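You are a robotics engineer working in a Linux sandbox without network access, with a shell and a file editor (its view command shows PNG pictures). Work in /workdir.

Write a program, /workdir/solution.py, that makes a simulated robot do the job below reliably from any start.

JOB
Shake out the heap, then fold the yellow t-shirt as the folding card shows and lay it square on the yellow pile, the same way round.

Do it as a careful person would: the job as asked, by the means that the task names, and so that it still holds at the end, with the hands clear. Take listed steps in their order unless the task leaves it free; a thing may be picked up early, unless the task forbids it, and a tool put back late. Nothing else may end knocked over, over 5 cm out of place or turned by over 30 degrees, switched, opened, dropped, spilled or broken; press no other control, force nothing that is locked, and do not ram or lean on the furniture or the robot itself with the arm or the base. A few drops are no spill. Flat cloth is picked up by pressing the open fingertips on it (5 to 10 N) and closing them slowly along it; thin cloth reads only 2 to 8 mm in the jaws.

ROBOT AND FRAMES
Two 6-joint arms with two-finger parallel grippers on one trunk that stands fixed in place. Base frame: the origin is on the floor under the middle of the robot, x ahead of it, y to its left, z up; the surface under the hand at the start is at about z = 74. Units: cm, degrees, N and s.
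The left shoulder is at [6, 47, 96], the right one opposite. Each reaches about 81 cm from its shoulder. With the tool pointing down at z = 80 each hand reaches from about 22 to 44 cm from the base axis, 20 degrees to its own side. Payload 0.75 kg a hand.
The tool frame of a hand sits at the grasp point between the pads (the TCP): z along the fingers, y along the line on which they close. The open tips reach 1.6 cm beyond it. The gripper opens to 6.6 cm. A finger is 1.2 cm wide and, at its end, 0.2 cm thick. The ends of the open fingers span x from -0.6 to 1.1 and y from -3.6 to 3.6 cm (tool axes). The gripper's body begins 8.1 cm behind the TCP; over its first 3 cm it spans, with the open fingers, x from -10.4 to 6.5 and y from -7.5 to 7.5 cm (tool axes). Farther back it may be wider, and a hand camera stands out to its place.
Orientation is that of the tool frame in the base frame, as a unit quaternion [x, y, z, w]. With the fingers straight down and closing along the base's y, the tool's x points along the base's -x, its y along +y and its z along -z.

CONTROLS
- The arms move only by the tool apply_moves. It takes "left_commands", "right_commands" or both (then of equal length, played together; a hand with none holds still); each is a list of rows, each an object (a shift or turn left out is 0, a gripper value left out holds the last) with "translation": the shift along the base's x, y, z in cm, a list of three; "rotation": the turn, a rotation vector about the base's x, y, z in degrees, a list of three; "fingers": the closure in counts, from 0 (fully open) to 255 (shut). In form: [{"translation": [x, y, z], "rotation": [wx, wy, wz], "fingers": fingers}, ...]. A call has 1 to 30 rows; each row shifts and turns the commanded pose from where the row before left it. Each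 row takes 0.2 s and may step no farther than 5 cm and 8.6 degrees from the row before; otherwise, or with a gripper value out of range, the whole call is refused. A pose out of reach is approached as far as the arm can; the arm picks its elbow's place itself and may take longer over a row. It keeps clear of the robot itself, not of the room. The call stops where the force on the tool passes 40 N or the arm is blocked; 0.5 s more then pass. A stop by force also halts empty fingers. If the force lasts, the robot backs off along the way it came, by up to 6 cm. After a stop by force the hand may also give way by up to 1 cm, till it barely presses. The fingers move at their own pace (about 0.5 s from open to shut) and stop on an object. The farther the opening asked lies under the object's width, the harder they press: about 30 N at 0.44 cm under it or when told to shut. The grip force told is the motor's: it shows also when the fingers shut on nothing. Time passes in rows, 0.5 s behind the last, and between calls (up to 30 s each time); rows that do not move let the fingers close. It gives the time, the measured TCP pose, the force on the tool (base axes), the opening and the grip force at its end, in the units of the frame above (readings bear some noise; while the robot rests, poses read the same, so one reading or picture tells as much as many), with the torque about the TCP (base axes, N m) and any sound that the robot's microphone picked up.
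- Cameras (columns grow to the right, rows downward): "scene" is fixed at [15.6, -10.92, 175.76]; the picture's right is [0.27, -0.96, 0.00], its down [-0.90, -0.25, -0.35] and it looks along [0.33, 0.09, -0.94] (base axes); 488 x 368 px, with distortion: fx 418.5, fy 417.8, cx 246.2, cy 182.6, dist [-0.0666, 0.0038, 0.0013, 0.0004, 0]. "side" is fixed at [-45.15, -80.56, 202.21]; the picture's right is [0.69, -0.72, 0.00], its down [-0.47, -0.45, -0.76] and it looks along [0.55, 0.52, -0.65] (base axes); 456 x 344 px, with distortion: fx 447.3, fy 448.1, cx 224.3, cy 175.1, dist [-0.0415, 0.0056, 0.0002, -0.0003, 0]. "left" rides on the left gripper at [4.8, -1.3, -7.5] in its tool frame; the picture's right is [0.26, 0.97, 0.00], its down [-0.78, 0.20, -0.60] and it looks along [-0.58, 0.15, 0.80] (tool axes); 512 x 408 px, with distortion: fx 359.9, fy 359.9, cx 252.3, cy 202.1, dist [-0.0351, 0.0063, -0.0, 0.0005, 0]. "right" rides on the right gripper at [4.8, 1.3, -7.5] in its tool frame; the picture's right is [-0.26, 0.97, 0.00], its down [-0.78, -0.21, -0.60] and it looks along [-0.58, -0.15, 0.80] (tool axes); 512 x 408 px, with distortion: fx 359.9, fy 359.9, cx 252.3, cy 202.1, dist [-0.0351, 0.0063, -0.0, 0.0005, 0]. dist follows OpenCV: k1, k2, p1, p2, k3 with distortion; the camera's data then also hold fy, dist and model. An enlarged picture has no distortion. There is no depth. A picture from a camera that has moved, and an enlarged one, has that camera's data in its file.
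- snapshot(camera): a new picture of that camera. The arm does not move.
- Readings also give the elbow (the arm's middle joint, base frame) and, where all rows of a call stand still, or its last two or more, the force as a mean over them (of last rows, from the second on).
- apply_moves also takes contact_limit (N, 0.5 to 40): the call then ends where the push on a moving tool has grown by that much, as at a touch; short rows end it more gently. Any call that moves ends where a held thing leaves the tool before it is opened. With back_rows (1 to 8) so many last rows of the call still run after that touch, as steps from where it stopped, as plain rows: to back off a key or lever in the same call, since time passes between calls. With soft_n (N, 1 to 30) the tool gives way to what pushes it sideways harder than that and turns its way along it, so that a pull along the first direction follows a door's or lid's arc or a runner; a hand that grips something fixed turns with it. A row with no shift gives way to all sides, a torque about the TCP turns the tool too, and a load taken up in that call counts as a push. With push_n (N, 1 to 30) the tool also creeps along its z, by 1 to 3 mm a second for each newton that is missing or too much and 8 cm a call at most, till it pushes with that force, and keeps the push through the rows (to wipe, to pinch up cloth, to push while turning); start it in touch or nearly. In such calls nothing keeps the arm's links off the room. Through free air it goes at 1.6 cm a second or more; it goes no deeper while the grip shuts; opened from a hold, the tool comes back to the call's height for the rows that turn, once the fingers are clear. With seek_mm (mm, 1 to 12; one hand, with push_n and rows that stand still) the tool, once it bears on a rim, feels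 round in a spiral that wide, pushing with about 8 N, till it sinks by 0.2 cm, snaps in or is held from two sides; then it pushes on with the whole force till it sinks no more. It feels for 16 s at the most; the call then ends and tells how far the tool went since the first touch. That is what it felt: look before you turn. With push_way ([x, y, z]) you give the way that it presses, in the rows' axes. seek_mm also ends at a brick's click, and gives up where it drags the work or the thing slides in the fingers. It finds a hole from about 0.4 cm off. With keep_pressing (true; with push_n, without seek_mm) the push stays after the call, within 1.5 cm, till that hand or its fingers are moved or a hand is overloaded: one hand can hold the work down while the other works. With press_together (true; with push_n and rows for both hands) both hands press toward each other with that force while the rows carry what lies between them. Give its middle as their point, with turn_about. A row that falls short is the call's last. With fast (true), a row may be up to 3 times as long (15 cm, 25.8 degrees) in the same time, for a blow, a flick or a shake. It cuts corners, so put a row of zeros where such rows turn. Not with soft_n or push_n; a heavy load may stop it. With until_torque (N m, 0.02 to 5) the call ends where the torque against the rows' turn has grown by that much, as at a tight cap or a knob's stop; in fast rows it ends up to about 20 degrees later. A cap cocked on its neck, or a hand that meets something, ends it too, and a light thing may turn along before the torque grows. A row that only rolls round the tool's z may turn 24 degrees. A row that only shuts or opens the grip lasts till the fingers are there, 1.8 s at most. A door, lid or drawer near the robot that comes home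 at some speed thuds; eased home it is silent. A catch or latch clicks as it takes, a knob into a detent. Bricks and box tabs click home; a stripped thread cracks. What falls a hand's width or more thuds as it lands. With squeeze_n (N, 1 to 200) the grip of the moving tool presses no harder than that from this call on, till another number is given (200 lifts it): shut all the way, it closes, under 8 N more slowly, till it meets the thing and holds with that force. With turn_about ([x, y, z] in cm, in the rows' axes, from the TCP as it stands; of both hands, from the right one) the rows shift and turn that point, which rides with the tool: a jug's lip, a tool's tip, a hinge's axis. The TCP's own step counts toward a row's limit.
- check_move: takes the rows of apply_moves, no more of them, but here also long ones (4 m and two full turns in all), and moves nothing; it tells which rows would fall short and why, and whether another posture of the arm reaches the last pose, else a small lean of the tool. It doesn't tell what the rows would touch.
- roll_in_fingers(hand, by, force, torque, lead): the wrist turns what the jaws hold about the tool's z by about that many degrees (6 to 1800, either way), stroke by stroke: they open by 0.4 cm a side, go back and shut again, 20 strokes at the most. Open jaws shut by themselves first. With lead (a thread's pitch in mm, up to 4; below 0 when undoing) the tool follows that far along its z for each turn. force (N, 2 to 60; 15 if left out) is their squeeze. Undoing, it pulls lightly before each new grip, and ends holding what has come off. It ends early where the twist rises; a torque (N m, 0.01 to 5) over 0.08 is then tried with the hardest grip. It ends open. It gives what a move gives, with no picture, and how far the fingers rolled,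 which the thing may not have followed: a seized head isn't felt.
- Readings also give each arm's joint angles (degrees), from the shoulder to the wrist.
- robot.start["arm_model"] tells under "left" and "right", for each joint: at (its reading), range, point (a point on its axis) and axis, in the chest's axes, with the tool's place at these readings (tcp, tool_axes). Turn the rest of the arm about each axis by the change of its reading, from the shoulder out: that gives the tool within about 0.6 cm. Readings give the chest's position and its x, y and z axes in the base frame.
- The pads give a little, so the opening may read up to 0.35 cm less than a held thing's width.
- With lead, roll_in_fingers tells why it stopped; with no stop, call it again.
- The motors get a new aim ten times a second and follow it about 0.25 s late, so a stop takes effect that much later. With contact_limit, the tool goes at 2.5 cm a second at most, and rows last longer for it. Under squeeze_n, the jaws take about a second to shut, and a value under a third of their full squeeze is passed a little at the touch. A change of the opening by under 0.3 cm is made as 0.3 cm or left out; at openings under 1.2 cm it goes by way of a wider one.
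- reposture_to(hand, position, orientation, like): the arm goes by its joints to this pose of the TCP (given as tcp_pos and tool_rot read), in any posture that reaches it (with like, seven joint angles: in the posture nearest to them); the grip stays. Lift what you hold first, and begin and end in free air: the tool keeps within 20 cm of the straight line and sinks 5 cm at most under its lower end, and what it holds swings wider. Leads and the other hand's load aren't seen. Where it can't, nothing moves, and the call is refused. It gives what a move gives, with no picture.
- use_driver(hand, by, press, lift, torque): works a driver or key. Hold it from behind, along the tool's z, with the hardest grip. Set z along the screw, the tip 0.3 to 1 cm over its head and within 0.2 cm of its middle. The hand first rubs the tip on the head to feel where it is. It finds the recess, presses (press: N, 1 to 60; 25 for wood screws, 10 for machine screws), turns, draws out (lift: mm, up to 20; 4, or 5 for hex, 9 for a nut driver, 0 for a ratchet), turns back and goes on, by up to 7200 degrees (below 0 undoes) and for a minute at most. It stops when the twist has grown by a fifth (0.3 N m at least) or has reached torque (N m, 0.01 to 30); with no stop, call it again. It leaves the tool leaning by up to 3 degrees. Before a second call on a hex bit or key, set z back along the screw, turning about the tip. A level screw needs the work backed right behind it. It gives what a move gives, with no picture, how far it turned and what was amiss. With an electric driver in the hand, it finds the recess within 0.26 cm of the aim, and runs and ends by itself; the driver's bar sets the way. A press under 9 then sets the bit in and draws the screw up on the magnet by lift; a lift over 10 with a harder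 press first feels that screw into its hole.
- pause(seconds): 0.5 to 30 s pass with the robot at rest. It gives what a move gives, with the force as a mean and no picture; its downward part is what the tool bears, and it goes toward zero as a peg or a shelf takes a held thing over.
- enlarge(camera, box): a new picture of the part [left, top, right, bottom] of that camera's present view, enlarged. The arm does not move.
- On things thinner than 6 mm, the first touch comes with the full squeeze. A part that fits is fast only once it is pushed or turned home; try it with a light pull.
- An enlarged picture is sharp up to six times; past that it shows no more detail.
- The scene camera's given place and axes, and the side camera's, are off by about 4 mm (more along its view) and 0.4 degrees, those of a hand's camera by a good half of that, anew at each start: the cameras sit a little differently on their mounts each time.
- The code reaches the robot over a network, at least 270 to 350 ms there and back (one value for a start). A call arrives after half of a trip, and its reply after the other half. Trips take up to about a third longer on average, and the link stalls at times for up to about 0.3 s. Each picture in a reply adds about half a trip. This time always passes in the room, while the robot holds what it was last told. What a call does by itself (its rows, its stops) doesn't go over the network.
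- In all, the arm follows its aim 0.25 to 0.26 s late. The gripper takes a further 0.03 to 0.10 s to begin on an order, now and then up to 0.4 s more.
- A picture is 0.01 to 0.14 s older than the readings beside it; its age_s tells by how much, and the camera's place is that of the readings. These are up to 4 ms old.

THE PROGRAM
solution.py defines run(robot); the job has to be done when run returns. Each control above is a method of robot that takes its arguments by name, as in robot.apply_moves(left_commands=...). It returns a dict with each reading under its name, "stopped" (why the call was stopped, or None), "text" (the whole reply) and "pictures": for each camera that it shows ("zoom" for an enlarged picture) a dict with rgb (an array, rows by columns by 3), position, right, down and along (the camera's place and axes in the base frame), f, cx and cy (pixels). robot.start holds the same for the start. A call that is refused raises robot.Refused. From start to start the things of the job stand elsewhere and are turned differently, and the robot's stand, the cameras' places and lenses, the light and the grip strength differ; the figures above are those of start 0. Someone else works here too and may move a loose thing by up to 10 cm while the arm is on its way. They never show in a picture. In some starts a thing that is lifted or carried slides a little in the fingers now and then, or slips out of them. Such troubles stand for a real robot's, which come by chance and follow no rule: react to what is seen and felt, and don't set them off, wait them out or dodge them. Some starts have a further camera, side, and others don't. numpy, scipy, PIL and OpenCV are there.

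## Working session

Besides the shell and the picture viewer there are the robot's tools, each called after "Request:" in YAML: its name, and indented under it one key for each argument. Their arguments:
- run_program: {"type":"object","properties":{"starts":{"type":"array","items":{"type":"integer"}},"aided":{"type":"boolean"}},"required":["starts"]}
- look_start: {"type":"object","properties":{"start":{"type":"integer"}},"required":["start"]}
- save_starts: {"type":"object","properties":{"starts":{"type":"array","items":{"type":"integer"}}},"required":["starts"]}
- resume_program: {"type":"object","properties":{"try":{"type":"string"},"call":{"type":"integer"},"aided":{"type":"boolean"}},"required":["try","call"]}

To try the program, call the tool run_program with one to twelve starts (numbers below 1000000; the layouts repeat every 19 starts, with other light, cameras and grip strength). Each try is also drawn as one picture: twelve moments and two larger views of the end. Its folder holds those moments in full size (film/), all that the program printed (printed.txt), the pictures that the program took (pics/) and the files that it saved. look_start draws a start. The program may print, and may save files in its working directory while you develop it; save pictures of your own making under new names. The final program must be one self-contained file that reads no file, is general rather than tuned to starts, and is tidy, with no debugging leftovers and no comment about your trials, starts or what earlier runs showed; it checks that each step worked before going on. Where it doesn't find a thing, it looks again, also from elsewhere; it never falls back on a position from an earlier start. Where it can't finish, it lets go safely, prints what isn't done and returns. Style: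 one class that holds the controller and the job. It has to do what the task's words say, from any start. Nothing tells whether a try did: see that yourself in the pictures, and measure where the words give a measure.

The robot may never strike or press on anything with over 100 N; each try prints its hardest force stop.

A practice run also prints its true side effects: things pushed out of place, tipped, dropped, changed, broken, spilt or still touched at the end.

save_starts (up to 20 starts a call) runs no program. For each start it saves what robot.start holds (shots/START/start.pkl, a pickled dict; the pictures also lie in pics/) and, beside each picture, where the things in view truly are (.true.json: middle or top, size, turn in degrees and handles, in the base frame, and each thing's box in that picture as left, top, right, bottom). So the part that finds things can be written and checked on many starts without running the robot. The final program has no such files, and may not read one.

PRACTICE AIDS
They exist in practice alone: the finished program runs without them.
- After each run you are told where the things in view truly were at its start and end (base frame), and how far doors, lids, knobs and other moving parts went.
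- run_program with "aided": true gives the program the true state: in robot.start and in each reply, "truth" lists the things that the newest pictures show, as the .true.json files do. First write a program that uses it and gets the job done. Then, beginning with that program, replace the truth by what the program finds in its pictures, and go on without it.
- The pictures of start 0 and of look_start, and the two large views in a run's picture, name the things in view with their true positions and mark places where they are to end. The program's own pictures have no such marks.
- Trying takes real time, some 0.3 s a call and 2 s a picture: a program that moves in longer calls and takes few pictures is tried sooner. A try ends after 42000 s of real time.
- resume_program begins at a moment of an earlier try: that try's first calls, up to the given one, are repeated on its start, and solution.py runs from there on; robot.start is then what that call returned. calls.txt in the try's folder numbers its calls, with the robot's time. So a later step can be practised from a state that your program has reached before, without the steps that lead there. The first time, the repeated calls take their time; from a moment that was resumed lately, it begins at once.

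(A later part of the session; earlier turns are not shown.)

```bash
cd /workdir; sed -n 400,800p src/b_job.py
```

```text
    def hang_and_drape(self):
        """Shake the shirt by two opposite corners and drape it so that a third lies free."""
        gap = np.clip(self.gap() + 6, 30, 49.5)
        y = min(self.pile_side() - 3, max(8, self.right_limit + 55))

        def both(x, z, slack=0):
            return {'left': self.carrying('left', (x, y, z)), 'right': self.carrying('right', (x, y - gap + slack, z))}

        self.move({**self.raised(['left'], 6), 'speed': 3}, both(44, 100), both(46, 124), speed=8)
        self.shake(*HANDS)
        self.move(both(min(62, self.far_limit(y - gap + 10, y + 5) - 4), 109), both(self.edge + 4, 90),
                  both(self.edge + 3, TABLE + 3, 2))
        self.let_go('right')
        self.find_shirt()

    def hem_place(self):
        """The y of the hem when the flat shirt lies between the things on the table, its collar to the right."""
        return max(self.right_limit + 48.5, min(self.pile_side() - 6, 6))

    def middle_place(self):
        """The x of the shirt's middle line while it is folded."""
        return max(38.3, self.edge + 11.3)

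    def unrolling(self, ends, way, gap, drag, rest, lift=0.0, back=0.0):
        """The hands' poses while they lay the shirt down along way, with rest still to go to their ends."""
        points = {}
        for hand in HANDS:
            hanging = max(rest + way @ (ends[hand] - ends['right']), 0)
            points[hand] = at(ends[hand] - way * (hanging + drag * min(rest / 22, 1) - back), TABLE + 1.7 + hanging + lift)
        left, right = points['left'], points['right']
        left[0] = min(left[0], 61, self.far_limit(ends['left'][1] - 14, ends['left'][1] + 4) - 3)
        right += max(ROBOT_FRONT + 1.5 - right[0], 0) * np.array([1, 0, 1.5])
        left, right = (within_reach(hand, np.r_[points[hand], 0, 0, 0])[:3] for hand in HANDS)
        right[1] = left[1] - np.sqrt(max(gap ** 2 - (right - left)[0] ** 2 - (right - left)[2] ** 2, 400))
        return {'left': self.carrying('left', left), 'right': self.carrying('right', right)}

    def spread_out(self):
        """Shake the shirt by a sleeve and a hem corner, and unroll it on the table toward the robot."""
        y = self.hem_place()
        in_reach = SHOULDER['right'][0] + np.sqrt(max(72.5 ** 2 - (y - 1 - SHOULDER['right'][1]) ** 2, 0)) - 8.5
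        x = max(self.edge + 13, min(40, in_reach, self.far_limit(y - 8, y + 4) - 22))
        self.frame = np.array([x, y + HEM_CORNER[1], -90.0])
        ends = {'left': place((-13.5, -33), self.frame), 'right': place((-23, 0), self.frame)}
        stage = partial(self.unrolling, ends, heading(175), 32, 6)
        hanging = stage(49, 13, 24)
        hanging['left'] = self.carrying('left', hanging['left'][:3], twist=hanging['left'][5] - 110)
        self.move({**self.raised(HANDS, 5), 'speed': 3}, hanging, speed=7)
        self.shake(*HANDS)
        self.move(stage(49, 5), {'rows': 2}, speed=4)
        self.follow([stage(rest) for rest in np.linspace(49, 0, 25)], speed=4)
        self.let_go(*HANDS)
        self.find_shirt()

    # ------------------------------------------------------------ measuring the shirt in its frame

    def own_cloth(self):
        return local(GRID[self.shirt], self.frame)

    def far_corners(self):
        """The far corner of the hem and the tip of the far sleeve."""
        own = self.own_cloth()
        expect(own[:, 1].min() < -20, 'the shirt does not lie open')
        return furthest(own[own[:, 1] < -15], (1, -1)), furthest(own, (1, 0.1))

    def side_at(self, side, low, high):
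        """Where the cloth ends on one side of the middle line, between two places along it."""
        own = self.own_cloth()
        return side * np.median([(side * own[abs(own[:, 1] - v) < 0.3, 0]).max(initial=0)
                                 for v in np.linspace(low, high, 9)])

    def middle_at(self, low, high):
        return (self.side_at(1, low, high) + self.side_at(-1, low, high)) / 2

    def end_at(self, end, u):
        """Where the cloth ends toward its collar (1) or its hem (-1), so far beside the middle line."""
        own = self.own_cloth()
        return end * (end * own[abs(own[:, 0] - u) < 0.5, 1]).max(initial=0)

    def ends(self):
        places = np.linspace(-7, 7, 15)
        return np.median([self.end_at(-1, u) for u in places]), np.percentile([self.end_at(1, u) for u in places], 85)

    def side_line(self, side):
        """How far from the middle line a folded side runs at the hem and at the sleeve, and how ragged it is."""
        u, v = local(self.rim, self.frame).T
        beside = (side * u > 6) & (v > -31) & (v < 6)
        expect(np.ptp(np.r_[v[beside], -12]) > 10, 'a side of the shirt is not to be seen')
        slope, at_sleeve = siegelslopes(side * u[beside], v[beside])
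        ragged = np.percentile(abs(side * u[beside] - at_sleeve - slope * v[beside]), 95)
        return np.array([at_sleeve - 33 * slope, at_sleeve]), ragged

    # ------------------------------------------------------------ folding

    def lay_face_down(self):
        """Turn the shirt over until it lies flat and face down. Its near side folds in as it comes down."""
        for _ in range(8):
            self.turn_over()
            if self.lies_ready():
                return
        raise RuntimeError('the shirt did not come to lie flat')

    def far_side_spots(self):
        """Points of the rim on the hem and on the far shoulder, on a line along the shirt."""
        (corner, tip), own = self.far_corners(), local(GRID[border(self.shirt)], self.frame)
        ring = own[abs(norm(own - corner) - 4.4) < 0.3]
        sleeve = self.rim[norm(local(self.rim, self.frame) - tip) < 19]
        expect(len(ring) and len(sleeve) > 50 and self.shirt.sum() > 750 * PIXELS ** 2, 'the shirt does not lie open')
        frame, misfit = register(sleeve, traced(OUTLINE), np.r_[place(tip - SLEEVE_TIP, self.frame), self.frame[2]])
        shoulder = self.rim[norm(self.rim - place(MID_SHOULDER, frame)).argmin()]
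        hem = place(furthest(ring, (-1, -1)), self.frame)
        expect(norm(tip - SLEEVE_TIP) < 14 and abs(frame[2] - self.frame[2]) < 30 and np.median(misfit) < 1.2
               and 28 < norm(hem - shoulder) < 50, 'the shirt does not lie open')
        return np.array([hem, shoulder])

    def far_side_grips(self, deeper):
        spots = self.far_side_spots()
        ways = unit(normals(self.shirt, spots) + (unit(spots[0] - spots[1]), unit(spots[1] - spots[0])))
        return {hand: self.edge_grips(hand, spot - (inside + deeper) * way, bearing(way), opening + deeper, 5, sweeps=self.SWEEPS)
                for hand, spot, way, inside, opening in zip(HANDS, spots, ways, self.INSIDE, self.OPENINGS)}

    SWEEPS, INSIDE, OPENINGS, TAUT, FLIP_DRAG = True, (2.3, 2.0), (3.8, 3.6), 41.4, 4

    def turn_over(self):
        """Lift the far side by its hem and its shoulder, and unroll the shirt toward the robot.

        The sleeve and the side that hang beyond the hands come to lie on top.
        """
        self.take(self.far_side_grips)
        self.frame = np.array([self.middle_place(), self.hem_place() + HEM_CORNER[1], -90.0])
        ends = {'left': place((-7.5, -32.5), self.frame), 'right': place((-7.5, 8), self.frame)}
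        gap = np.clip(self.TAUT, self.gap() - 0.3, self.gap() + 4)
        stage = partial(self.unrolling, ends, heading(180), gap, self.FLIP_DRAG)
        self.move({**self.raised(HANDS, 5), 'speed': 3}, stage(38.5, 4), {'rows': 2}, speed=6)
        self.follow([stage(rest) for rest in np.linspace(38.5, 0, 25)], speed=4)
        self.note('down')
        self.smooth_and_let_go()
        self.find_shirt()

    def lies_ready(self):
        """Whether the shirt lies face down, flat, and with its near side in; if so, fit the frame to it."""
        frame = self.frame
        for _ in range(2):
            u, v = local(self.rim, frame).T
            frame, _ = register(self.rim[(u > -6) & ((u < 15) | (v < -10))], traced(OUTLINE), frame)
        own = local(self.rim, frame)
        misfit = cKDTree(traced(OUTLINE)).query(own[own[:, 0] > -6])[0]
        self.misfit = np.percentile(misfit, [50, 80, 90, 95, 100]), frame
        if ((self.view.purple & self.shirt).sum() > 8 * PIXELS ** 2 or np.percentile(misfit, 92) > self.MISFIT
                or abs(frame[2] - self.frame[2]) > 10):
            return False
        self.frame = frame
        line, ragged = self.side_line(-1)
        return abs(line - FOLDED_HALF[0]).max() < 2 and ragged < 1.3

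    MISFIT = 1.6

    def far_corner_grips(self, deeper):
        corner, tip = self.far_corners()
        side = self.side_at(1, corner[1] + 1, corner[1] + 2)
        spots = (side - 2.2 - deeper, self.end_at(-1, side - 1.5) + 1.8 + deeper / 2), tip - (2.5 + deeper, 0.3)
        return {hand: self.edge_grips(hand, place(spot, self.frame), self.frame[2] + outer, 3.6 + deeper, tilt)
                for hand, spot, outer, tilt in zip(HANDS, spots, (90, 95), (3, 0))}

    def folded_over(self, hand, line, slack, z, lean):
        """A hand's pose mirrored in a line along the shirt, and leaning further as the cloth turns over."""
        pose, across = self.aim[hand], axes(self.frame[2])[0]
        u, v = local(self.where(hand), self.frame)
        return self.carrying(hand, at(place((2 * line - u + slack, v), self.frame), TABLE + z),
                             pose[3:5] + (lean - 2 * pose[3:5] @ across) * across,
                             pose[5] - 2 * wrap(pose[5] - self.frame[2], 180))

    def fold_far_side(self):
        """Fold the far side and its sleeve in; the hands stop short and go the rest by what the camera sees."""
        lines = np.clip(2 * FOLDED_HALF[0] - self.side_line(-1)[0], 8.5, 12)
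        self.take(self.far_corner_grips)
        self.move({'left': arc(self.aim['left'], self.folded_over('left', lines[0], 0.5, 2.5, 25), 4),
                   'right': arc(self.aim['right'], self.folded_over('right', lines[1], 3.5, 4.5, 41), 7)}, speed=3)
        self.find_shirt()
        further = np.clip(1.8 * (self.side_line(1)[0] - lines), -1, (3, 6))[:, None] * axes(self.frame[2])[0]
        self.move({hand: self.aim[hand] - np.r_[shift, 0, 0, 0, 0] for hand, shift in zip(HANDS, further)}, speed=2)
        self.let_go(*HANDS)
        self.find_shirt()
        line, ragged = self.side_line(1)
        expect(abs(line - lines).max() < 2 and ragged < 1.5, 'the far side did not fold along its line')

    def fold_hem(self):
        """Draw the strip by its hem to where both hands reach its collar, and fold the hem up to that."""
        rim = self.rim[local(self.rim, self.frame)[:, 1] > -4]
        collar_end = local(rim, self.frame), normals(self.shirt, rim) @ axes(self.frame[2]).T
        middle, hem_middle = self.middle_at(-2, 7), self.middle_at(-33, -28)
        shoulders = (self.end_at(1, middle - 8.6) + self.end_at(1, middle + 8.6)) / 2
        places = {hand: self.side_at(side, -33, -28) - 2.1 * side for hand, side in zip(HANDS, (1, -1))}
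        spots = {hand: np.array([u, self.end_at(-1, u) + 2.6]) for hand, u in places.items()}
        self.take(lambda deeper: {hand: self.edge_grips(hand, place(spot + (0, deeper), self.frame), self.frame[2] + 180,
                                                        4 + deeper, 7, (-20, 60)) for hand, spot in spots.items()},
                  thickness=0.8, least=0.25)
        needed = (self.middle_place(), -11.5) - place((middle, shoulders), self.frame)
        height = self.draw_strip(needed)
        self.frame = match(self.view, *collar_end, self.frame + np.r_[needed, 0])

        def carried(hand, short, z, turned):
            point, twist = place((places[hand] - hem_middle + middle, shoulders - 4.8 - short), self.frame), self.aim[hand][5]
            return self.carrying(hand, at(point, TABLE + z), (0, -10) if hand == 'left' else (5, 30),
                                 twist - 2 * turned * wrap(twist + 90 - self.frame[2], 180))

        path = resampled([(20, min(height, 19), 0.4), (14, 17, 0.5), (8, 13, 0.7), (3, 8, 0.9), (0, 4, 1)], np.linspace(0, 1, 9))
        self.follow([kept_apart({hand: carried(hand, *stage) for hand in HANDS}) for stage in path], speed=3)
        self.let_go(*HANDS)
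        self.find_shirt()
        fold, collar = self.ends()
        width = self.side_at(1, fold + 3, collar - 4) - self.side_at(-1, fold + 3, collar - 4)
        expect(abs((width, collar - fold) - 2 * FOLDED_HALF).max() < 2.3, 'the hem did not fold to the right size')

    def draw_strip(self, needed):
        """Raise the hem and carry it along so that the collar end slides as needed. Returns the hem's height."""
        out = 1.4 * needed[0]
        x, y = self.aim['right'][:2] + (out, 0) - SHOULDER['right'][:2]
        along = min(np.sqrt(74.5 ** 2 - x ** 2) - y, needed[1] - 3)
        height = np.clip(14 + (needed[1] - along - 3) / 0.85, 14, 23)
        self.follow([{hand: self.aim[hand] + np.r_[share * np.array([out, along, height]), 0, 0, 0] for hand in HANDS}
                     for share in ((0.5, 0.2, 0.4), (1, 1, 1))], speed=3)
        self.find_shirt()
        return height

    # ------------------------------------------------------------ stacking

    def pusher(self, way, length, turn, overhang):
        """The hand and the poses that push the pile by a side, or None.

        overhang is how far the fingers' face may lean over the pile.
        """
        side = round(wrap(way - self.pile[2]) / 90) % 2
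        lever = -130 * np.radians(turn) / length
        if abs(lever) > FOLDED_HALF[side] - 4.5:
            return None
        spots = []
        for share, gap in ((0, 3), (0, 0.6), (0.33, 0.6), (0.67, 0.6), (1, 0.6), (1, 3)):
            middle, now = after_push(self.pile, way, share * length, share * turn)[:2], way + share * turn
            spots.append(np.r_[middle - (FOLDED_HALF[1 - side] + gap) * heading(now) + lever * heading(now + 90), now])
        if heading(way)[0] < -0.7 and spots[0][0] + 4 > self.far_limit(spots[0][1] - 5, spots[0][1] + 5):
            return None
        for tilt in range(-12, overhang + 1, 4):
            for hand, (facing, lean) in product(HANDS, ((180, tilt), (0, 30 - tilt))):
                turns = [wrap(now + facing - outward(hand, (x, y))) for x, y, now in spots]
                poses = [np.r_[x, y, TABLE + 1.1, lean * heading(now + facing), outward(hand, (x, y)) + turned]
                         for (x, y, now), turned in zip(spots, turns)]
                if max(np.abs(turns)) < 160 and all(arm_can(hand, pose[:3], pose[None, 3:5], 58.0)[0] and off_deck(pose) > 0.5
                                                    for pose in poses):
                    return hand, poses
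        return None

    def slide_pile(self, shortfall, enough, overhang=24, keep_left_of=-np.inf):
        """Push the pile until the shortfall of its frame is small enough. Returns whether it is."""
        for _ in range(6):
            if shortfall(self.pile) <= enough:
                return True
            options = []
            for push in product(self.pile[2] + np.arange(0, 360, 90), np.arange(2, 26, 1.5), np.arange(-36, 37, 4)):
                end = after_push(self.pile, *push)
                low = end[:2] - half_spans(end)
                if low[0] > self.edge - 2.5 and low[1] > keep_left_of and shortfall(end) < shortfall(self.pile) - 0.5:
                    options.append((shortfall(end) + 0.04 * push[1] + 0.06 * abs(push[2]), push))
            plans = ((push, self.pusher(*push, overhang)) for _, push in sorted(options))
            push, plan = next((item for item in plans if item[1]), (None, None))
            if plan is None:
                break
            hand, poses = plan
            self.pile_was.append(self.pile)
            self.move({hand: poses[0] + 14 * RISE, 'opening': FULL_OPENING, 'speed': 10}, {}, {hand: poses[0] + RISE})
            sag = self.lag(hand) * RISE
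            self.move({hand: poses[0] + sag}, {hand: [pose + sag for pose in poses[1:-1]], 'speed': 1.3},
                      {hand: poses[-1] + sag})
            self.park(hand)
            self.pile = after_push(self.pile, *push)
            self.look()
        return shortfall(self.pile) <= enough

    def make_room(self):
        """Push the pile aside if it lies where the hem is to be folded."""
        self.slide_pile(lambda pile: max(13.5 - pile[1] + half_spans(pile)[1], 0), 1.5)

    def fetch_pile(self):
        """Push the pile to where the right hand, too, can lay its corner of the shirt on it."""
        def shortfall(pile):
            beyond = norm(place((-9.2, 6.7), pile) - SHOULDER['right'][:2]) - 72.5
            return max(beyond, 0) + 0.1 * max(abs(wrap(pile[2] - 8)) - 11, 0)

        self.slide_pile(shortfall, 1.2, keep_left_of=GRID[self.shirt][:, 1].max() + 0.7)
        expect(shortfall(self.pile) < 4, 'the pile is out of reach of the right hand')

    def take_collar_end(self):
        """Pinch all layers at the two corners beside the collar. Returns what the packet is like."""
        fold, collar = self.ends()
        middle = self.middle_at(fold + 3, collar - 6) - 0.25
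        shoulders = (self.end_at(1, middle - 8) + self.end_at(1, middle + 8)) / 2
        near, far = (self.side_at(side, collar - 9, collar - 3) for side in (-1, 1))
        corners = {'left': (near + 3.3, -38, 11), 'right': (far - 3.2, 45, 8)}
        self.take(lambda deeper: {hand: self.edge_grips(hand, place((u, shoulders - 4.8 - deeper / 2), self.frame),
                                                        self.frame[2] + outer, 6.4, tilt, (-12, 12), 66)
                                  for hand, (u, outer, tilt) in corners.items()}, force=10, thickness=2, least=self.WHOLE)
        frame = np.r_[place((middle, fold), self.frame), self.frame[2]]
        grips = {hand: np.r_[self.where(hand)[:3], self.aim[hand][3:]] for hand in HANDS}
        return SimpleNamespace(frame=frame, grips=grips, length=collar - fold, half_width=(far - near) / 2,
                               hang=np.mean([local(grip, frame)[1] for grip in grips.values()]))

    WHOLE, WIDER, LAND, ONWARD = 0.45, -0.8, 0.1, 0.0

    def holding(self, packet, frame, v, z, hung, pitch=0.0):
        """The hands' poses over a frame that lies on the packet's fold and faces as its collar first did.

        As the packet comes to hang, they draw its top edge straight; with pitch they tip that edge over.
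        """
        poses, across, turned = {}, axes(frame[2])[0], frame[2] - packet.frame[2]
        for (hand, grip), inward in zip(packet.grips.items(), (1, -1)):
            lean = grip[3:5] @ axes(packet.frame[2]).T @ axes(frame[2])
            ridge = heading(grip[5] + turned) * np.sign(inward * heading(grip[5] + turned) @ across)
            slant = abs(wrap(grip[5] + 90 - packet.frame[2], 180)) + lean @ ridge
            lying = np.r_[place((local(grip, packet.frame)[0], v), frame), z, lean, grip[5] + turned]
            tip = place((-inward * (packet.half_width + self.WIDER), v), frame)
            twist = max(frame[2] + 90 + inward * pitch, outward(hand, tip) - 165)
            poses[hand] = lying + hung * (np.r_[tip, z, inward * slant * across, twist] - lying)
        return kept_apart(poses)

    def levelled(self, poses):
        """Poses that make up for the arms' sag, but not for the pull of the cloth between the hands."""
        return {hand: pose + self.lag(hand) * (1, 0, 1, 0, 0, 0) for hand, pose in poses.items()}

    def stack(self):
        """Lift the packet by its collar end, swing it round, and lay it down backward on the pile."""
        packet = self.take_collar_end()
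        hang, first = packet.hang, packet.frame
        last = np.r_[place((0, self.LAND - packet.length / 2), self.pile), first[2] + wrap(self.pile[2] + 270 - first[2]) - 90]
        high, lifted = PILE_TOP + hang + 4, np.r_[place((0, hang / 2), first), first[2]]
        rising = [(hang - 1, TABLE + 6, 0), (0.7 * hang, TABLE + 0.75 * hang, 0.15), (hang / 2, TABLE + hang + 2, 0.3),
                  (hang / 2, high, 0.3)]
        self.follow([self.holding(packet, first, *stage) for stage in rising]
                    + [self.holding(packet, lifted + share * (last - lifted), 0, high, 0.3 + 0.7 * share)
                       for share in np.linspace(0.1, 1, 10)], speed=3.5)
        self.note('hang')
        path = resampled([(0, hang + 1.5), (0.5, hang - 0.5), (0.5 * hang, 0.75 * hang), (0.8 * hang, 0.45 * hang),
                          (hang + self.ONWARD, 4)], np.linspace(0, 1, 9))
        laying = [self.holding(packet, last, -v, PILE_TOP + z, 1, pitch) for (v, z), pitch in zip(path, np.linspace(0, 50, 9))]
        self.follow([self.levelled(self.holding(packet, last, 0, high + 1, 1)), self.holding(packet, last, 0, high - 1.5, 1)],
                    speed=2)
        for stages in (laying[:1], laying[1:5], laying[5:]):
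            self.follow([self.levelled(poses) for poses in stages], speed=3)
        self.note('laid')
        self.let_go(*HANDS)
        self.pile_top = PILE_TOP + 2.5

    def note(self, tag):
        pass

    def return_pile(self):
        """Push the pile back the way it came. Returns whether it is in its place."""
        places = self.pile_was[::-1]
        for goal in places:
            self.slide_pile(partial(pile_distance, goal), 2.2 if goal is places[-1] else 3.5, 0)
        self.pile_was = []
        return not places or pile_distance(places[-1], self.pile) < 4.5

    # ------------------------------------------------------------ the job

    def give_up_grip(self):
        """Lay down whatever is held, and take the hands away."""
        with suppress(RuntimeError):
            if self.held:
                self.lay_aside()
        self.let_go(*HANDS)

    def run(self):
        self.survey()
        for _ in range(4):
            try:
                self.shake_out()
                self.lay_face_down()
                self.fold_far_side()
                self.make_room()
                self.fold_hem()
                self.fetch_pile()
                self.stack()
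                self.return_pile()
                return
            except RuntimeError as trouble:
                print(f'Starting again: {trouble}.')
                self.give_up_grip()
                self.return_pile()
```

```bash
cd /workdir; cat dev/wrap.py dev/v3.py dev/rev.py dev/show.py dev/build.sh dev/mock2.py dev/mock.py
```

```text
# ================================================================ development only
import re, copy, os, time, pickle, traceback, functools
class TimeUp(Exception): pass
LOG = open('log.txt', 'w', buffering=1)
def say(*a): print(*a, file=LOG)
CLEAR = 'mock' in os.getcwd()
_expect = expect
def expect(condition, complaint):
    if not condition: say('!! EXPECT', complaint)
    if not (SOFT and any(w in complaint for w in SOFT)): _expect(condition, complaint)
def r1(v): return np.round(np.asarray(v, float), 1).tolist()

class Dev(ShirtFolder):
    def __init__(self, robot):
        self.t0, self.n, self.nv, self.phase, self.T, self.looks = time.time(), 0, 0, 'start', None, []
        self.states, self.memo = {}, {}
        self.cams = {c: dict({k: v for k, v in p.items() if k != 'rgb'}, shape=p['rgb'].shape) for c, p in robot.start['pictures'].items() if c in ('scene', 'side')}
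        robot.start['pictures'].setdefault('scene', dict(position=[15, -11, 176]))
        super().__init__(robot)
    def call(self, control, **kw):
        if time.time() - self.t0 > WALL: raise TimeUp()
        r = super().call(control, **kw); self.n += 1
        if control not in ('snapshot', 'enlarge') and self.phase != 'calibrate':
            n = len(kw.get('left_commands') or kw.get('right_commands') or [])
            say(f"[{self.n}] {self.phase} {n}r{' push' if 'push_n' in kw else ''} wall {time.time()-self.t0:.0f} t {r['time_s']}", r['stopped'] or '', ' | '.join(l for l in r['text'].splitlines() if l.strip() and not re.match(r'(time_s|left_|right_|chest)', l))[:300] if not r['stopped'] else '')
            if CLEAR and len(self.held) == 2: say('      clear', round(clearance(*(bulk(h, self.reading(h)) for h in HANDS)), 1))
            for h in HANDS:
                if h + '_commands' in kw:
                    say('    ', h[0], r1(self.where(h)), 'err', r1((self.reading(h) - self.sent[h])[:3]), 'F', r[h + '_contact_force'], 'w', r[h + '_gripper_width'], 'q', np.round(r[h + '_joint angles']).astype(int).tolist())
        for t in r.get('truth') or []:
            if t['name'] == 'yellow t-shirt': self.T = t
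        if r.get('truth'): self.truth = r['truth']
        self.keep()
        return r
    KEEP = ('errors', 'aim', 'sent', 'held', 'edge', 'right_limit', 'frame', 'pile', 'pile_was', 'pile_top', 'cams', 'T', 'memo')
    def keep(self):
        self.states[self.n] = copy.deepcopy({k: getattr(self, k, None) for k in self.KEEP})
        if self.free is not None: self.states['free'] = np.packbits(self.free)
        pickle.dump(self.states, open('states.pkl', 'wb'))
    def load(self, folder, n):
        all_ = pickle.load(open(f'/workdir/runs/{folder}/states.pkl', 'rb'))
        self.__dict__.update(all_[n]); self.n = n; self.free = np.unpackbits(all_['free']).reshape(GRID_SHAPE) > 0
        if CLEAR:
            for h in HANDS:
                R = orientation(self.sent[h]); self.robot.r[h + '_tcp_pos'] = (self.sent[h][:3] - FINGERTIP * R.apply(UP)).tolist(); self.robot.r[h + '_tool_rot'] = R.as_quat().tolist()
            self.state = self.robot.r
        self.scene = dict(self.cams['scene'], rgb=np.zeros(self.cams['scene']['shape'], np.uint8))
    def hand_pic(self, tag, hand):
        cv2.imwrite(f'z_{tag}_{hand}.png', self.snapshot(hand)['rgb'][:, :, ::-1])
    def look(self):
        super().look()
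        self.nv += 1; self.lookname = f'v{self.nv:02d}_{self.phase}'
        if self.T: say('  look', self.lookname, self.n, 'T', self.T['own_corners'], 'neck', self.T['neck'], 'open', self.T['lies_open'], 'top', self.T['top_z'], 'pile', None if self.pile is None else r1(self.pile))
        else: say('  look', self.lookname, self.n, 'pile', None if self.pile is None else r1(self.pile))
        self.looks.append(dict(name=self.lookname, call=self.n, T=self.T, truth=getattr(self, 'truth', None), rim=self.rim.astype(np.float32), frame=None if self.frame is None else self.frame.copy(), pile=self.pile, held={h: self.where(h) for h in self.held}, grips=[],
                               pic={k: v for k, v in self.scene.items() if k != 'rgb'}))
        cv2.imwrite(self.lookname + '.png', self.scene['rgb'][:, :, ::-1])
        self.dump(); self.keep()
    def dump(self): pickle.dump(self.looks, open('looks.pkl', 'wb'))
    def lies_ready(self):
        ok = super().lies_ready(); self.looks[-1]['frame'] = self.misfit[1].copy(); self.dump()
        say('  ready', ok, 'area', int(self.shirt.sum() / 25), 'purple', int((self.view.purple & self.shirt).sum() / 25), 'misfit', r1(self.misfit[0]), r1(self.misfit[1]))
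        return ok
    def side_line(self, side):
        e = super().side_line(side); say('  line', side, r1(e[0]), r1(e[1]), {h: r1(local(self.where(h), self.frame)) for h in self.held}); return e
    def ends(self):
        e = super().ends(); say('  ends', r1(e), 'sides', r1([self.side_at(s, e[0] + 3, e[1] - 4) for s in (-1, 1)])); return e
    def note(self, tag):
        p = np.mean([self.where(h)[:3] for h in self.held], 0)
        if tag == 'down': say('  down gap', r1(self.gap())); self.look()
        else:
            say('  at', tag, {h: r1(np.r_[local(self.where(h), self.pile), self.where(h)[2]]) for h in HANDS}, [self.width(h) for h in HANDS])
            self.closeup(f'{tag}{self.n}', p[:2] if tag == 'hang' else self.pile, 22, p[2] - 10 if tag == 'hang' else PILE_TOP, ('scene', 'side'))
    def draw_strip(self, needed):
        h = super().draw_strip(needed); say('  needed', r1(needed), 'height', r1(h)); return h
    def pinch(self, grips, *a):
        say('  pinch', {h: r1(g.pose) for h, g in grips.items()}, [r1(g.opening) for g in grips.values()]); self.looks[-1]['grips'] += [(g.pose + g.opening / 2 * g.sweep, g.opening) for g in grips.values()]; self.dump()
        super().pinch(grips, *a)
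        say('  widths', [self.width(h) for h in grips], {h: r1(self.where(h)[:2] - g.pose[:2]) for h, g in grips.items()}, 'gap', r1(self.gap()))
    def calibrate(self):
        super().calibrate(); say('  errors', r1(np.degrees(self.errors[:10])), r1(self.errors[10:13]), r1(np.degrees(self.errors[13:])), 'edge', self.edge, 'right', self.right_limit)
    def pusher(self, *a):
        p = super().pusher(*a)
        if p: say('  push', r1(a), p[0], r1(p[1][0]))
        return p
    def closeup(self, tag, centre, half=20, z=TABLE, cams=('scene',)):
        for cam in cams:
            if cam not in self.cams: continue
            ref = self.cams[cam]
            uv = project(ref, [at(np.asarray(centre)[:2] + (i * half, j * half), z) for i, j in ((1, 0), (-1, 0), (0, 1), (0, -1))]); H, W = ref['shape'][:2]
            lo = np.clip(uv.min(0), 0, [W - 8, H - 8]); hi = np.clip(uv.max(0), lo + 8, [W, H])
            p = self.call('enlarge', camera=cam, box=[int(lo[0]), int(lo[1]), int(hi[0]), int(hi[1])])['pictures']['zoom']
            cv2.imwrite(f'z_{tag}_{cam}.png', p['rgb'][:, :, ::-1]); pickle.dump({k: v for k, v in p.items() if k != 'rgb'}, open(f'z_{tag}_{cam}.pkl', 'wb'))

def phase(name):
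    inner = getattr(Dev, name)
    @functools.wraps(inner)
    def wrapped(self, *a, **k):
        outer, self.phase = self.phase, name
        say('==', name, 'call', self.n, 'wall', round(time.time() - self.t0), 't', self.state['time_s'])
        try:
            result = inner(self, *a, **k)
            if name in AFTER: AFTER[name](self)
            return result
        finally: self.phase = outer
    setattr(Dev, name, wrapped)
def shirt_closeup(tag, half): return lambda s: s.closeup(f'{tag}{s.n}', GRID[s.shirt].mean(0), half, cams=('scene',))
def pile_closeup(tag): return lambda s: (s.closeup(f'{tag}{s.n}', s.pile, 20, PILE_TOP, ('scene', 'side')), s.look(), say('  TRUTH', [{k: t[k] for k in t if k != 'box'} for t in getattr(s, 'truth', None) or [] if 'yellow' in t['name']]))
AFTER = {'lay_face_down': shirt_closeup('near', 28), 'fold_far_side': shirt_closeup('far', 28), 'fold_hem': shirt_closeup('hem', 20), 'stack': pile_closeup('stack')}
_match = match
def match(view, outline, ways, guess):
    f = _match(view, outline, ways, guess); say('  match', r1(guess), '->', r1(f)); return f
for _n in ('survey', 'calibrate', 'take_loose_corner', 'hang_and_trail', 'hang_and_drape', 'spread_out', 'turn_over', 'lay_face_down', 'fold_far_side', 'make_room', 'fold_hem', 'fetch_pile', 'stack', 'return_pile', 'give_up_grip'):
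    phase(_n)

def run(robot):
    start = int(os.getcwd().split('start')[-1]) if 'start' in os.getcwd() else 0
    d = Dev(robot); var = variant(start); d.__dict__.update(var); say('variant', var)
    try: main(d)
    except TimeUp: say('!! TIME UP')
    except RuntimeError as e: say('!! FAILED', e)
    except Exception: say('!! ' + traceback.format_exc())
    say('== end', 'call', d.n, 'wall', round(time.time() - d.t0), 't', d.state['time_s'])

WALL = 6600
SOFT = ('did not fold',)
STARTS = [12, 1, 2, 3, 5, 6, 8, 9, 11, 16, 17, 26]
def variant(start):
    i = STARTS.index(start) if start in STARTS else 0
    return [dict(), dict(SWEEPS=False, INSIDE=(1.5, 0.9), OPENINGS=(5.0, 3.4), TAUT=41.7)][i % 2]
def main(d):
    for attempt in range(3):
        try:
            if not attempt: d.survey()
            d.shake_out(); d.lay_face_down(); d.fold_far_side(); d.make_room(); d.fold_hem(); d.fetch_pile(); d.stack(); d.return_pile()
            break
        except RuntimeError as e:
            say('!! AGAIN', e)
            if time.time() - d.t0 > 3400: return d.look()
            d.give_up_grip()
    pile_closeup('end')(d)
"""Review helpers: python dev/rev.py RUN pattern [starts...] -> tmp/a.png"""
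import sys,pickle,glob,os,re; sys.path.insert(0,'/workdir/dev')
from mont import montage
exec(open('/workdir/src/a_base.py').read())
def looks(run,k): return pickle.load(open(f'/workdir/runs/{run}_start{k}/looks.pkl','rb'))
def starts(run): return sorted(int(p.split('start')[-1]) for p in glob.glob(f'/workdir/runs/{run}_start*'))
def pic(run,k,L): return dict(L['pic'],rgb=cv2.imread(f"/workdir/runs/{run}_start{k}/{L['name']}.png")[:,:,::-1].copy())
def zpic(path): return dict(pickle.load(open(path[:-4]+'.pkl','rb')),rgb=cv2.imread(path)[:,:,::-1].copy())
def ortho(p,box,px=5,z=TABLE+.4):
    x1,x0,y1,y0=box; X,Y=np.meshgrid(np.arange(x1,x0,-1/px),np.arange(y1,y0,-1/px),indexing='ij')
    uv=project(p,np.dstack([X,Y,np.full(X.shape,z)])).astype(np.float32)
    return cv2.remap(p['rgb'],uv[...,0],uv[...,1],cv2.INTER_CUBIC)[:,:,::-1].copy(),lambda q:np.round((np.array([y1,x1])-np.asarray(q,float)[...,1::-1])*px).astype(np.int32)
def draw(run,k,L,box=(75,15,25,-55),px=4,rim=True,outline=True):
    o,c=ortho(pic(run,k,L),box,px)
    if rim:
        for q in c(L['rim'])[::2]:
            if 0<=q[0]<o.shape[1] and 0<=q[1]<o.shape[0]: o[q[1],q[0]]=(255,0,0)
    if outline and L['frame'] is not None and re.search('lay_face|fold|turn_over',L['name']):
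        lo=-10.1 if re.search('fold|turn',L['name']) else -99; hi=10.1 if re.search('far|hem',L['name']) else 99
        cv2.polylines(o,[c(place(np.clip(OUTLINE,(lo,-99),(hi,99)),L['frame']))],True,(0,255,0),1)
    if L['T']:
        for p,col in zip(L['T']['own_corners'],[(0,160,0),(0,90,0),(255,255,0),(0,120,255)]): cv2.circle(o,tuple(c(p).tolist()),4,col,1)
    for g,op in L['grips']: cv2.line(o,*(tuple(c(g[:2]+s*op/2*heading(g[5]+90)).tolist()) for s in(1,-1)),(0,0,255),2)
    for g in L['held'].values(): cv2.drawMarker(o,tuple(c(g).tolist()),(255,255,255),cv2.MARKER_CROSS,8)
    return o
if __name__=='__main__':
    run,pat=sys.argv[1:3]; ks=[int(a) for a in sys.argv[3:]] or starts(run); ims=[];lab=[]
    for k in ks:
        for L in looks(run,k):
            if re.search(pat,L['name']): ims.append(draw(run,k,L,px=float(os.environ.get('PX',4)))); lab.append(f"{k} {L['name'][:3]} {L['name'][4:][-9:]}")
    cv2.imwrite('/workdir/tmp/a.png',montage(ims,int(os.environ.get('COLS',6)),lab,1)); print(len(ims))
"""python dev/show.py [folder] : log digest and montage of the closeups -> tmp/a.png"""
import sys,glob,os,re,cv2; sys.path.insert(0,'/workdir/dev'); from mont import montage
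d=sorted(glob.glob('/workdir/runs/*'))[-1] if len(sys.argv)<2 or sys.argv[1]=='-' else '/workdir/runs/'+sys.argv[1]
pat=sys.argv[2] if len(sys.argv)>2 else ''; S=int(os.environ.get('S',480)); print(d)
for l in open(d+'/log.txt'):
    l=l.rstrip()
    if re.match(r'\s+[lr] \[',l): print('   ',l.strip().split(' q ')[0]) if os.environ.get('V') else None
    elif l.startswith('['): print(l[:200]) if os.environ.get('V') else None
    else: print(l[:260])
fs=[f for f in sorted(glob.glob(d+'/z_*.png'),key=os.path.getmtime) if re.search(pat,f)]
ims=[]
for f in fs:
    im=cv2.imread(f); k=S/max(im.shape[:2]); ims.append(cv2.resize(im,None,fx=k,fy=k,interpolation=cv2.INTER_AREA))
if ims: cv2.imwrite('/workdir/tmp/a.png',montage(ims,int(os.environ.get('COLS',min(len(ims),4))),[os.path.basename(f)[2:-4] for f in fs]))
#!/bin/bash
cd /workdir && cat src/a_base.py src/b_job.py dev/wrap.py dev/$1.py > solution.py && python -m py_compile solution.py && echo built $1
"""Dry run with drawn cloth: catches plain errors in the motion code."""
import sys,os,pickle,numpy as np,cv2
sys.path.insert(0,'/workdir/dev'); from mock import Mock; from geo import load_pic
k=int(sys.argv[1]); d=f'/workdir/tmp/mock/start{k}'; os.makedirs(d,exist_ok=True); os.chdir(d)
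sys.path.insert(0,'/workdir'); import solution as S
class M(Mock):
    def __init__(s,k):
        super().__init__(k); s.base=load_pic(f'/workdir/runs/008_start{k}/pics/002_scene.png'); s.r['text']=''; s.r['stopped']=None
    def snapshot(s,camera): return {'pictures':{camera:s.base if camera=='scene' else s.start['pictures'][camera]},'stopped':None,'text':''}
m=M(k)
def fill(poly):
    im=np.zeros(S.GRID_SHAPE,np.uint8); cv2.fillPoly(im,[S.to_cell(poly).round().astype(np.int32)],1); return im>0
look0=S.ShirtFolder.look; st={'far':0,'hem':0}
def look(f):
    keep=f.pile; look0(f); ph=f.phase; poly=None
    if keep is not None: f.pile=keep
    if ph=='hang_and_trail':
        r=f.where('right')[:2]; poly=r+np.array([(5,0),(8,30),(0,48),(-8,30),(-5,0)])
    elif ph=='hang_and_drape':
        l=f.where('left')[:2]; poly=l+np.array([(0,0),(30,-14),(8,-48),(0,-48)])
    elif ph=='spread_out': poly=S.place(S.OUTLINE,f.frame)
    elif ph=='turn_over': poly=S.place(np.maximum(S.OUTLINE,(-10.1,-99)),f.frame); f.view.purple[:]=False
    elif ph=='fold_far_side': poly=S.place(np.clip(S.OUTLINE,(-10.1,-99),(10.1,99)),f.frame)
    elif ph=='fold_hem':
        if f.held and f.aim['left'][2]>84: poly=S.place(np.clip(S.OUTLINE,(-10.1,-20),(10.1,99))-(0,18),f.frame); f.view.yellow[:]=False
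        else: poly=S.place(np.clip(S.OUTLINE,(-10.1,-12),(10.1,99)),f.frame)
    elif ph in('make_room','fetch_pile','return_pile','stack'): f.shirt,f.rim=st['shirt']
    if poly is not None: f.shirt=fill(poly); f.rim=S.GRID[S.border(f.shirt)]; st['shirt']=f.shirt,f.rim
S.ShirtFolder.look=look
S.ShirtFolder.width=lambda f,h: max(f.state[h+'_gripper_width'],.6)
S.run(m)
"""Kinematics-free stand-in for the robot, to catch plain errors before a real run."""
import pickle,sys,os,json,numpy as np,copy
from scipy.spatial.transform import Rotation as Rot
class Mock:
    class Refused(Exception): pass
    def __init__(s,start):
        s.start=pickle.load(open(f'/workdir/shots/{start}/start.pkl','rb'))
        s.start['truth']=json.load(open(f'/workdir/shots/{start}/pics/000_scene.true.json'))['things']
        s.r={k:copy.deepcopy(v) for k,v in s.start.items() if k!='pictures'}; s.r['pictures']={}
    def apply_moves(s,left_commands=None,right_commands=None,fast=False,**kw):
        if left_commands and right_commands: assert len(left_commands)==len(right_commands)
        s.r=dict(s.r)
        for h,rows in(('left',left_commands),('right',right_commands)):
            if not rows: continue
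            assert 1<=len(rows)<=30
            for row in rows:
                t=np.array(row.get('translation',[0,0,0])); w=np.array(row.get('rotation',[0,0,0]))
                assert np.linalg.norm(t)<=(15 if fast else 5) and np.linalg.norm(w)<=(25.8 if fast else 8.6),row
                s.r[h+'_tcp_pos']=np.round(s.r[h+'_tcp_pos']+t,3).tolist()
                s.r[h+'_tool_rot']=(Rot.from_rotvec(w,degrees=True)*Rot.from_quat(s.r[h+'_tool_rot'])).as_quat().tolist()
                if 'fingers' in row: assert 0<=row['fingers']<=255; s.r[h+'_gripper_width']=max(.3,6.6*(1-row['fingers']/255))
        s.r['time_s']=round(s.r['time_s']+.2*len(left_commands or right_commands)+.9,1)
        return s.r
    def snapshot(s,camera): return {'pictures':{camera:s.start['pictures'][camera]},'stopped':None,'text':''}
    def enlarge(s,camera,box): return {'pictures':{'zoom':s.start['pictures'][camera]},'stopped':None,'text':''}
    def pause(s,seconds): return s.r
if __name__=='__main__':
    d='/workdir/tmp/mock/start'+sys.argv[1]; os.makedirs(d,exist_ok=True); os.chdir(d)
    sys.path.insert(0,'/workdir'); import solution
    solution.run(Mock(int(sys.argv[1])))
```

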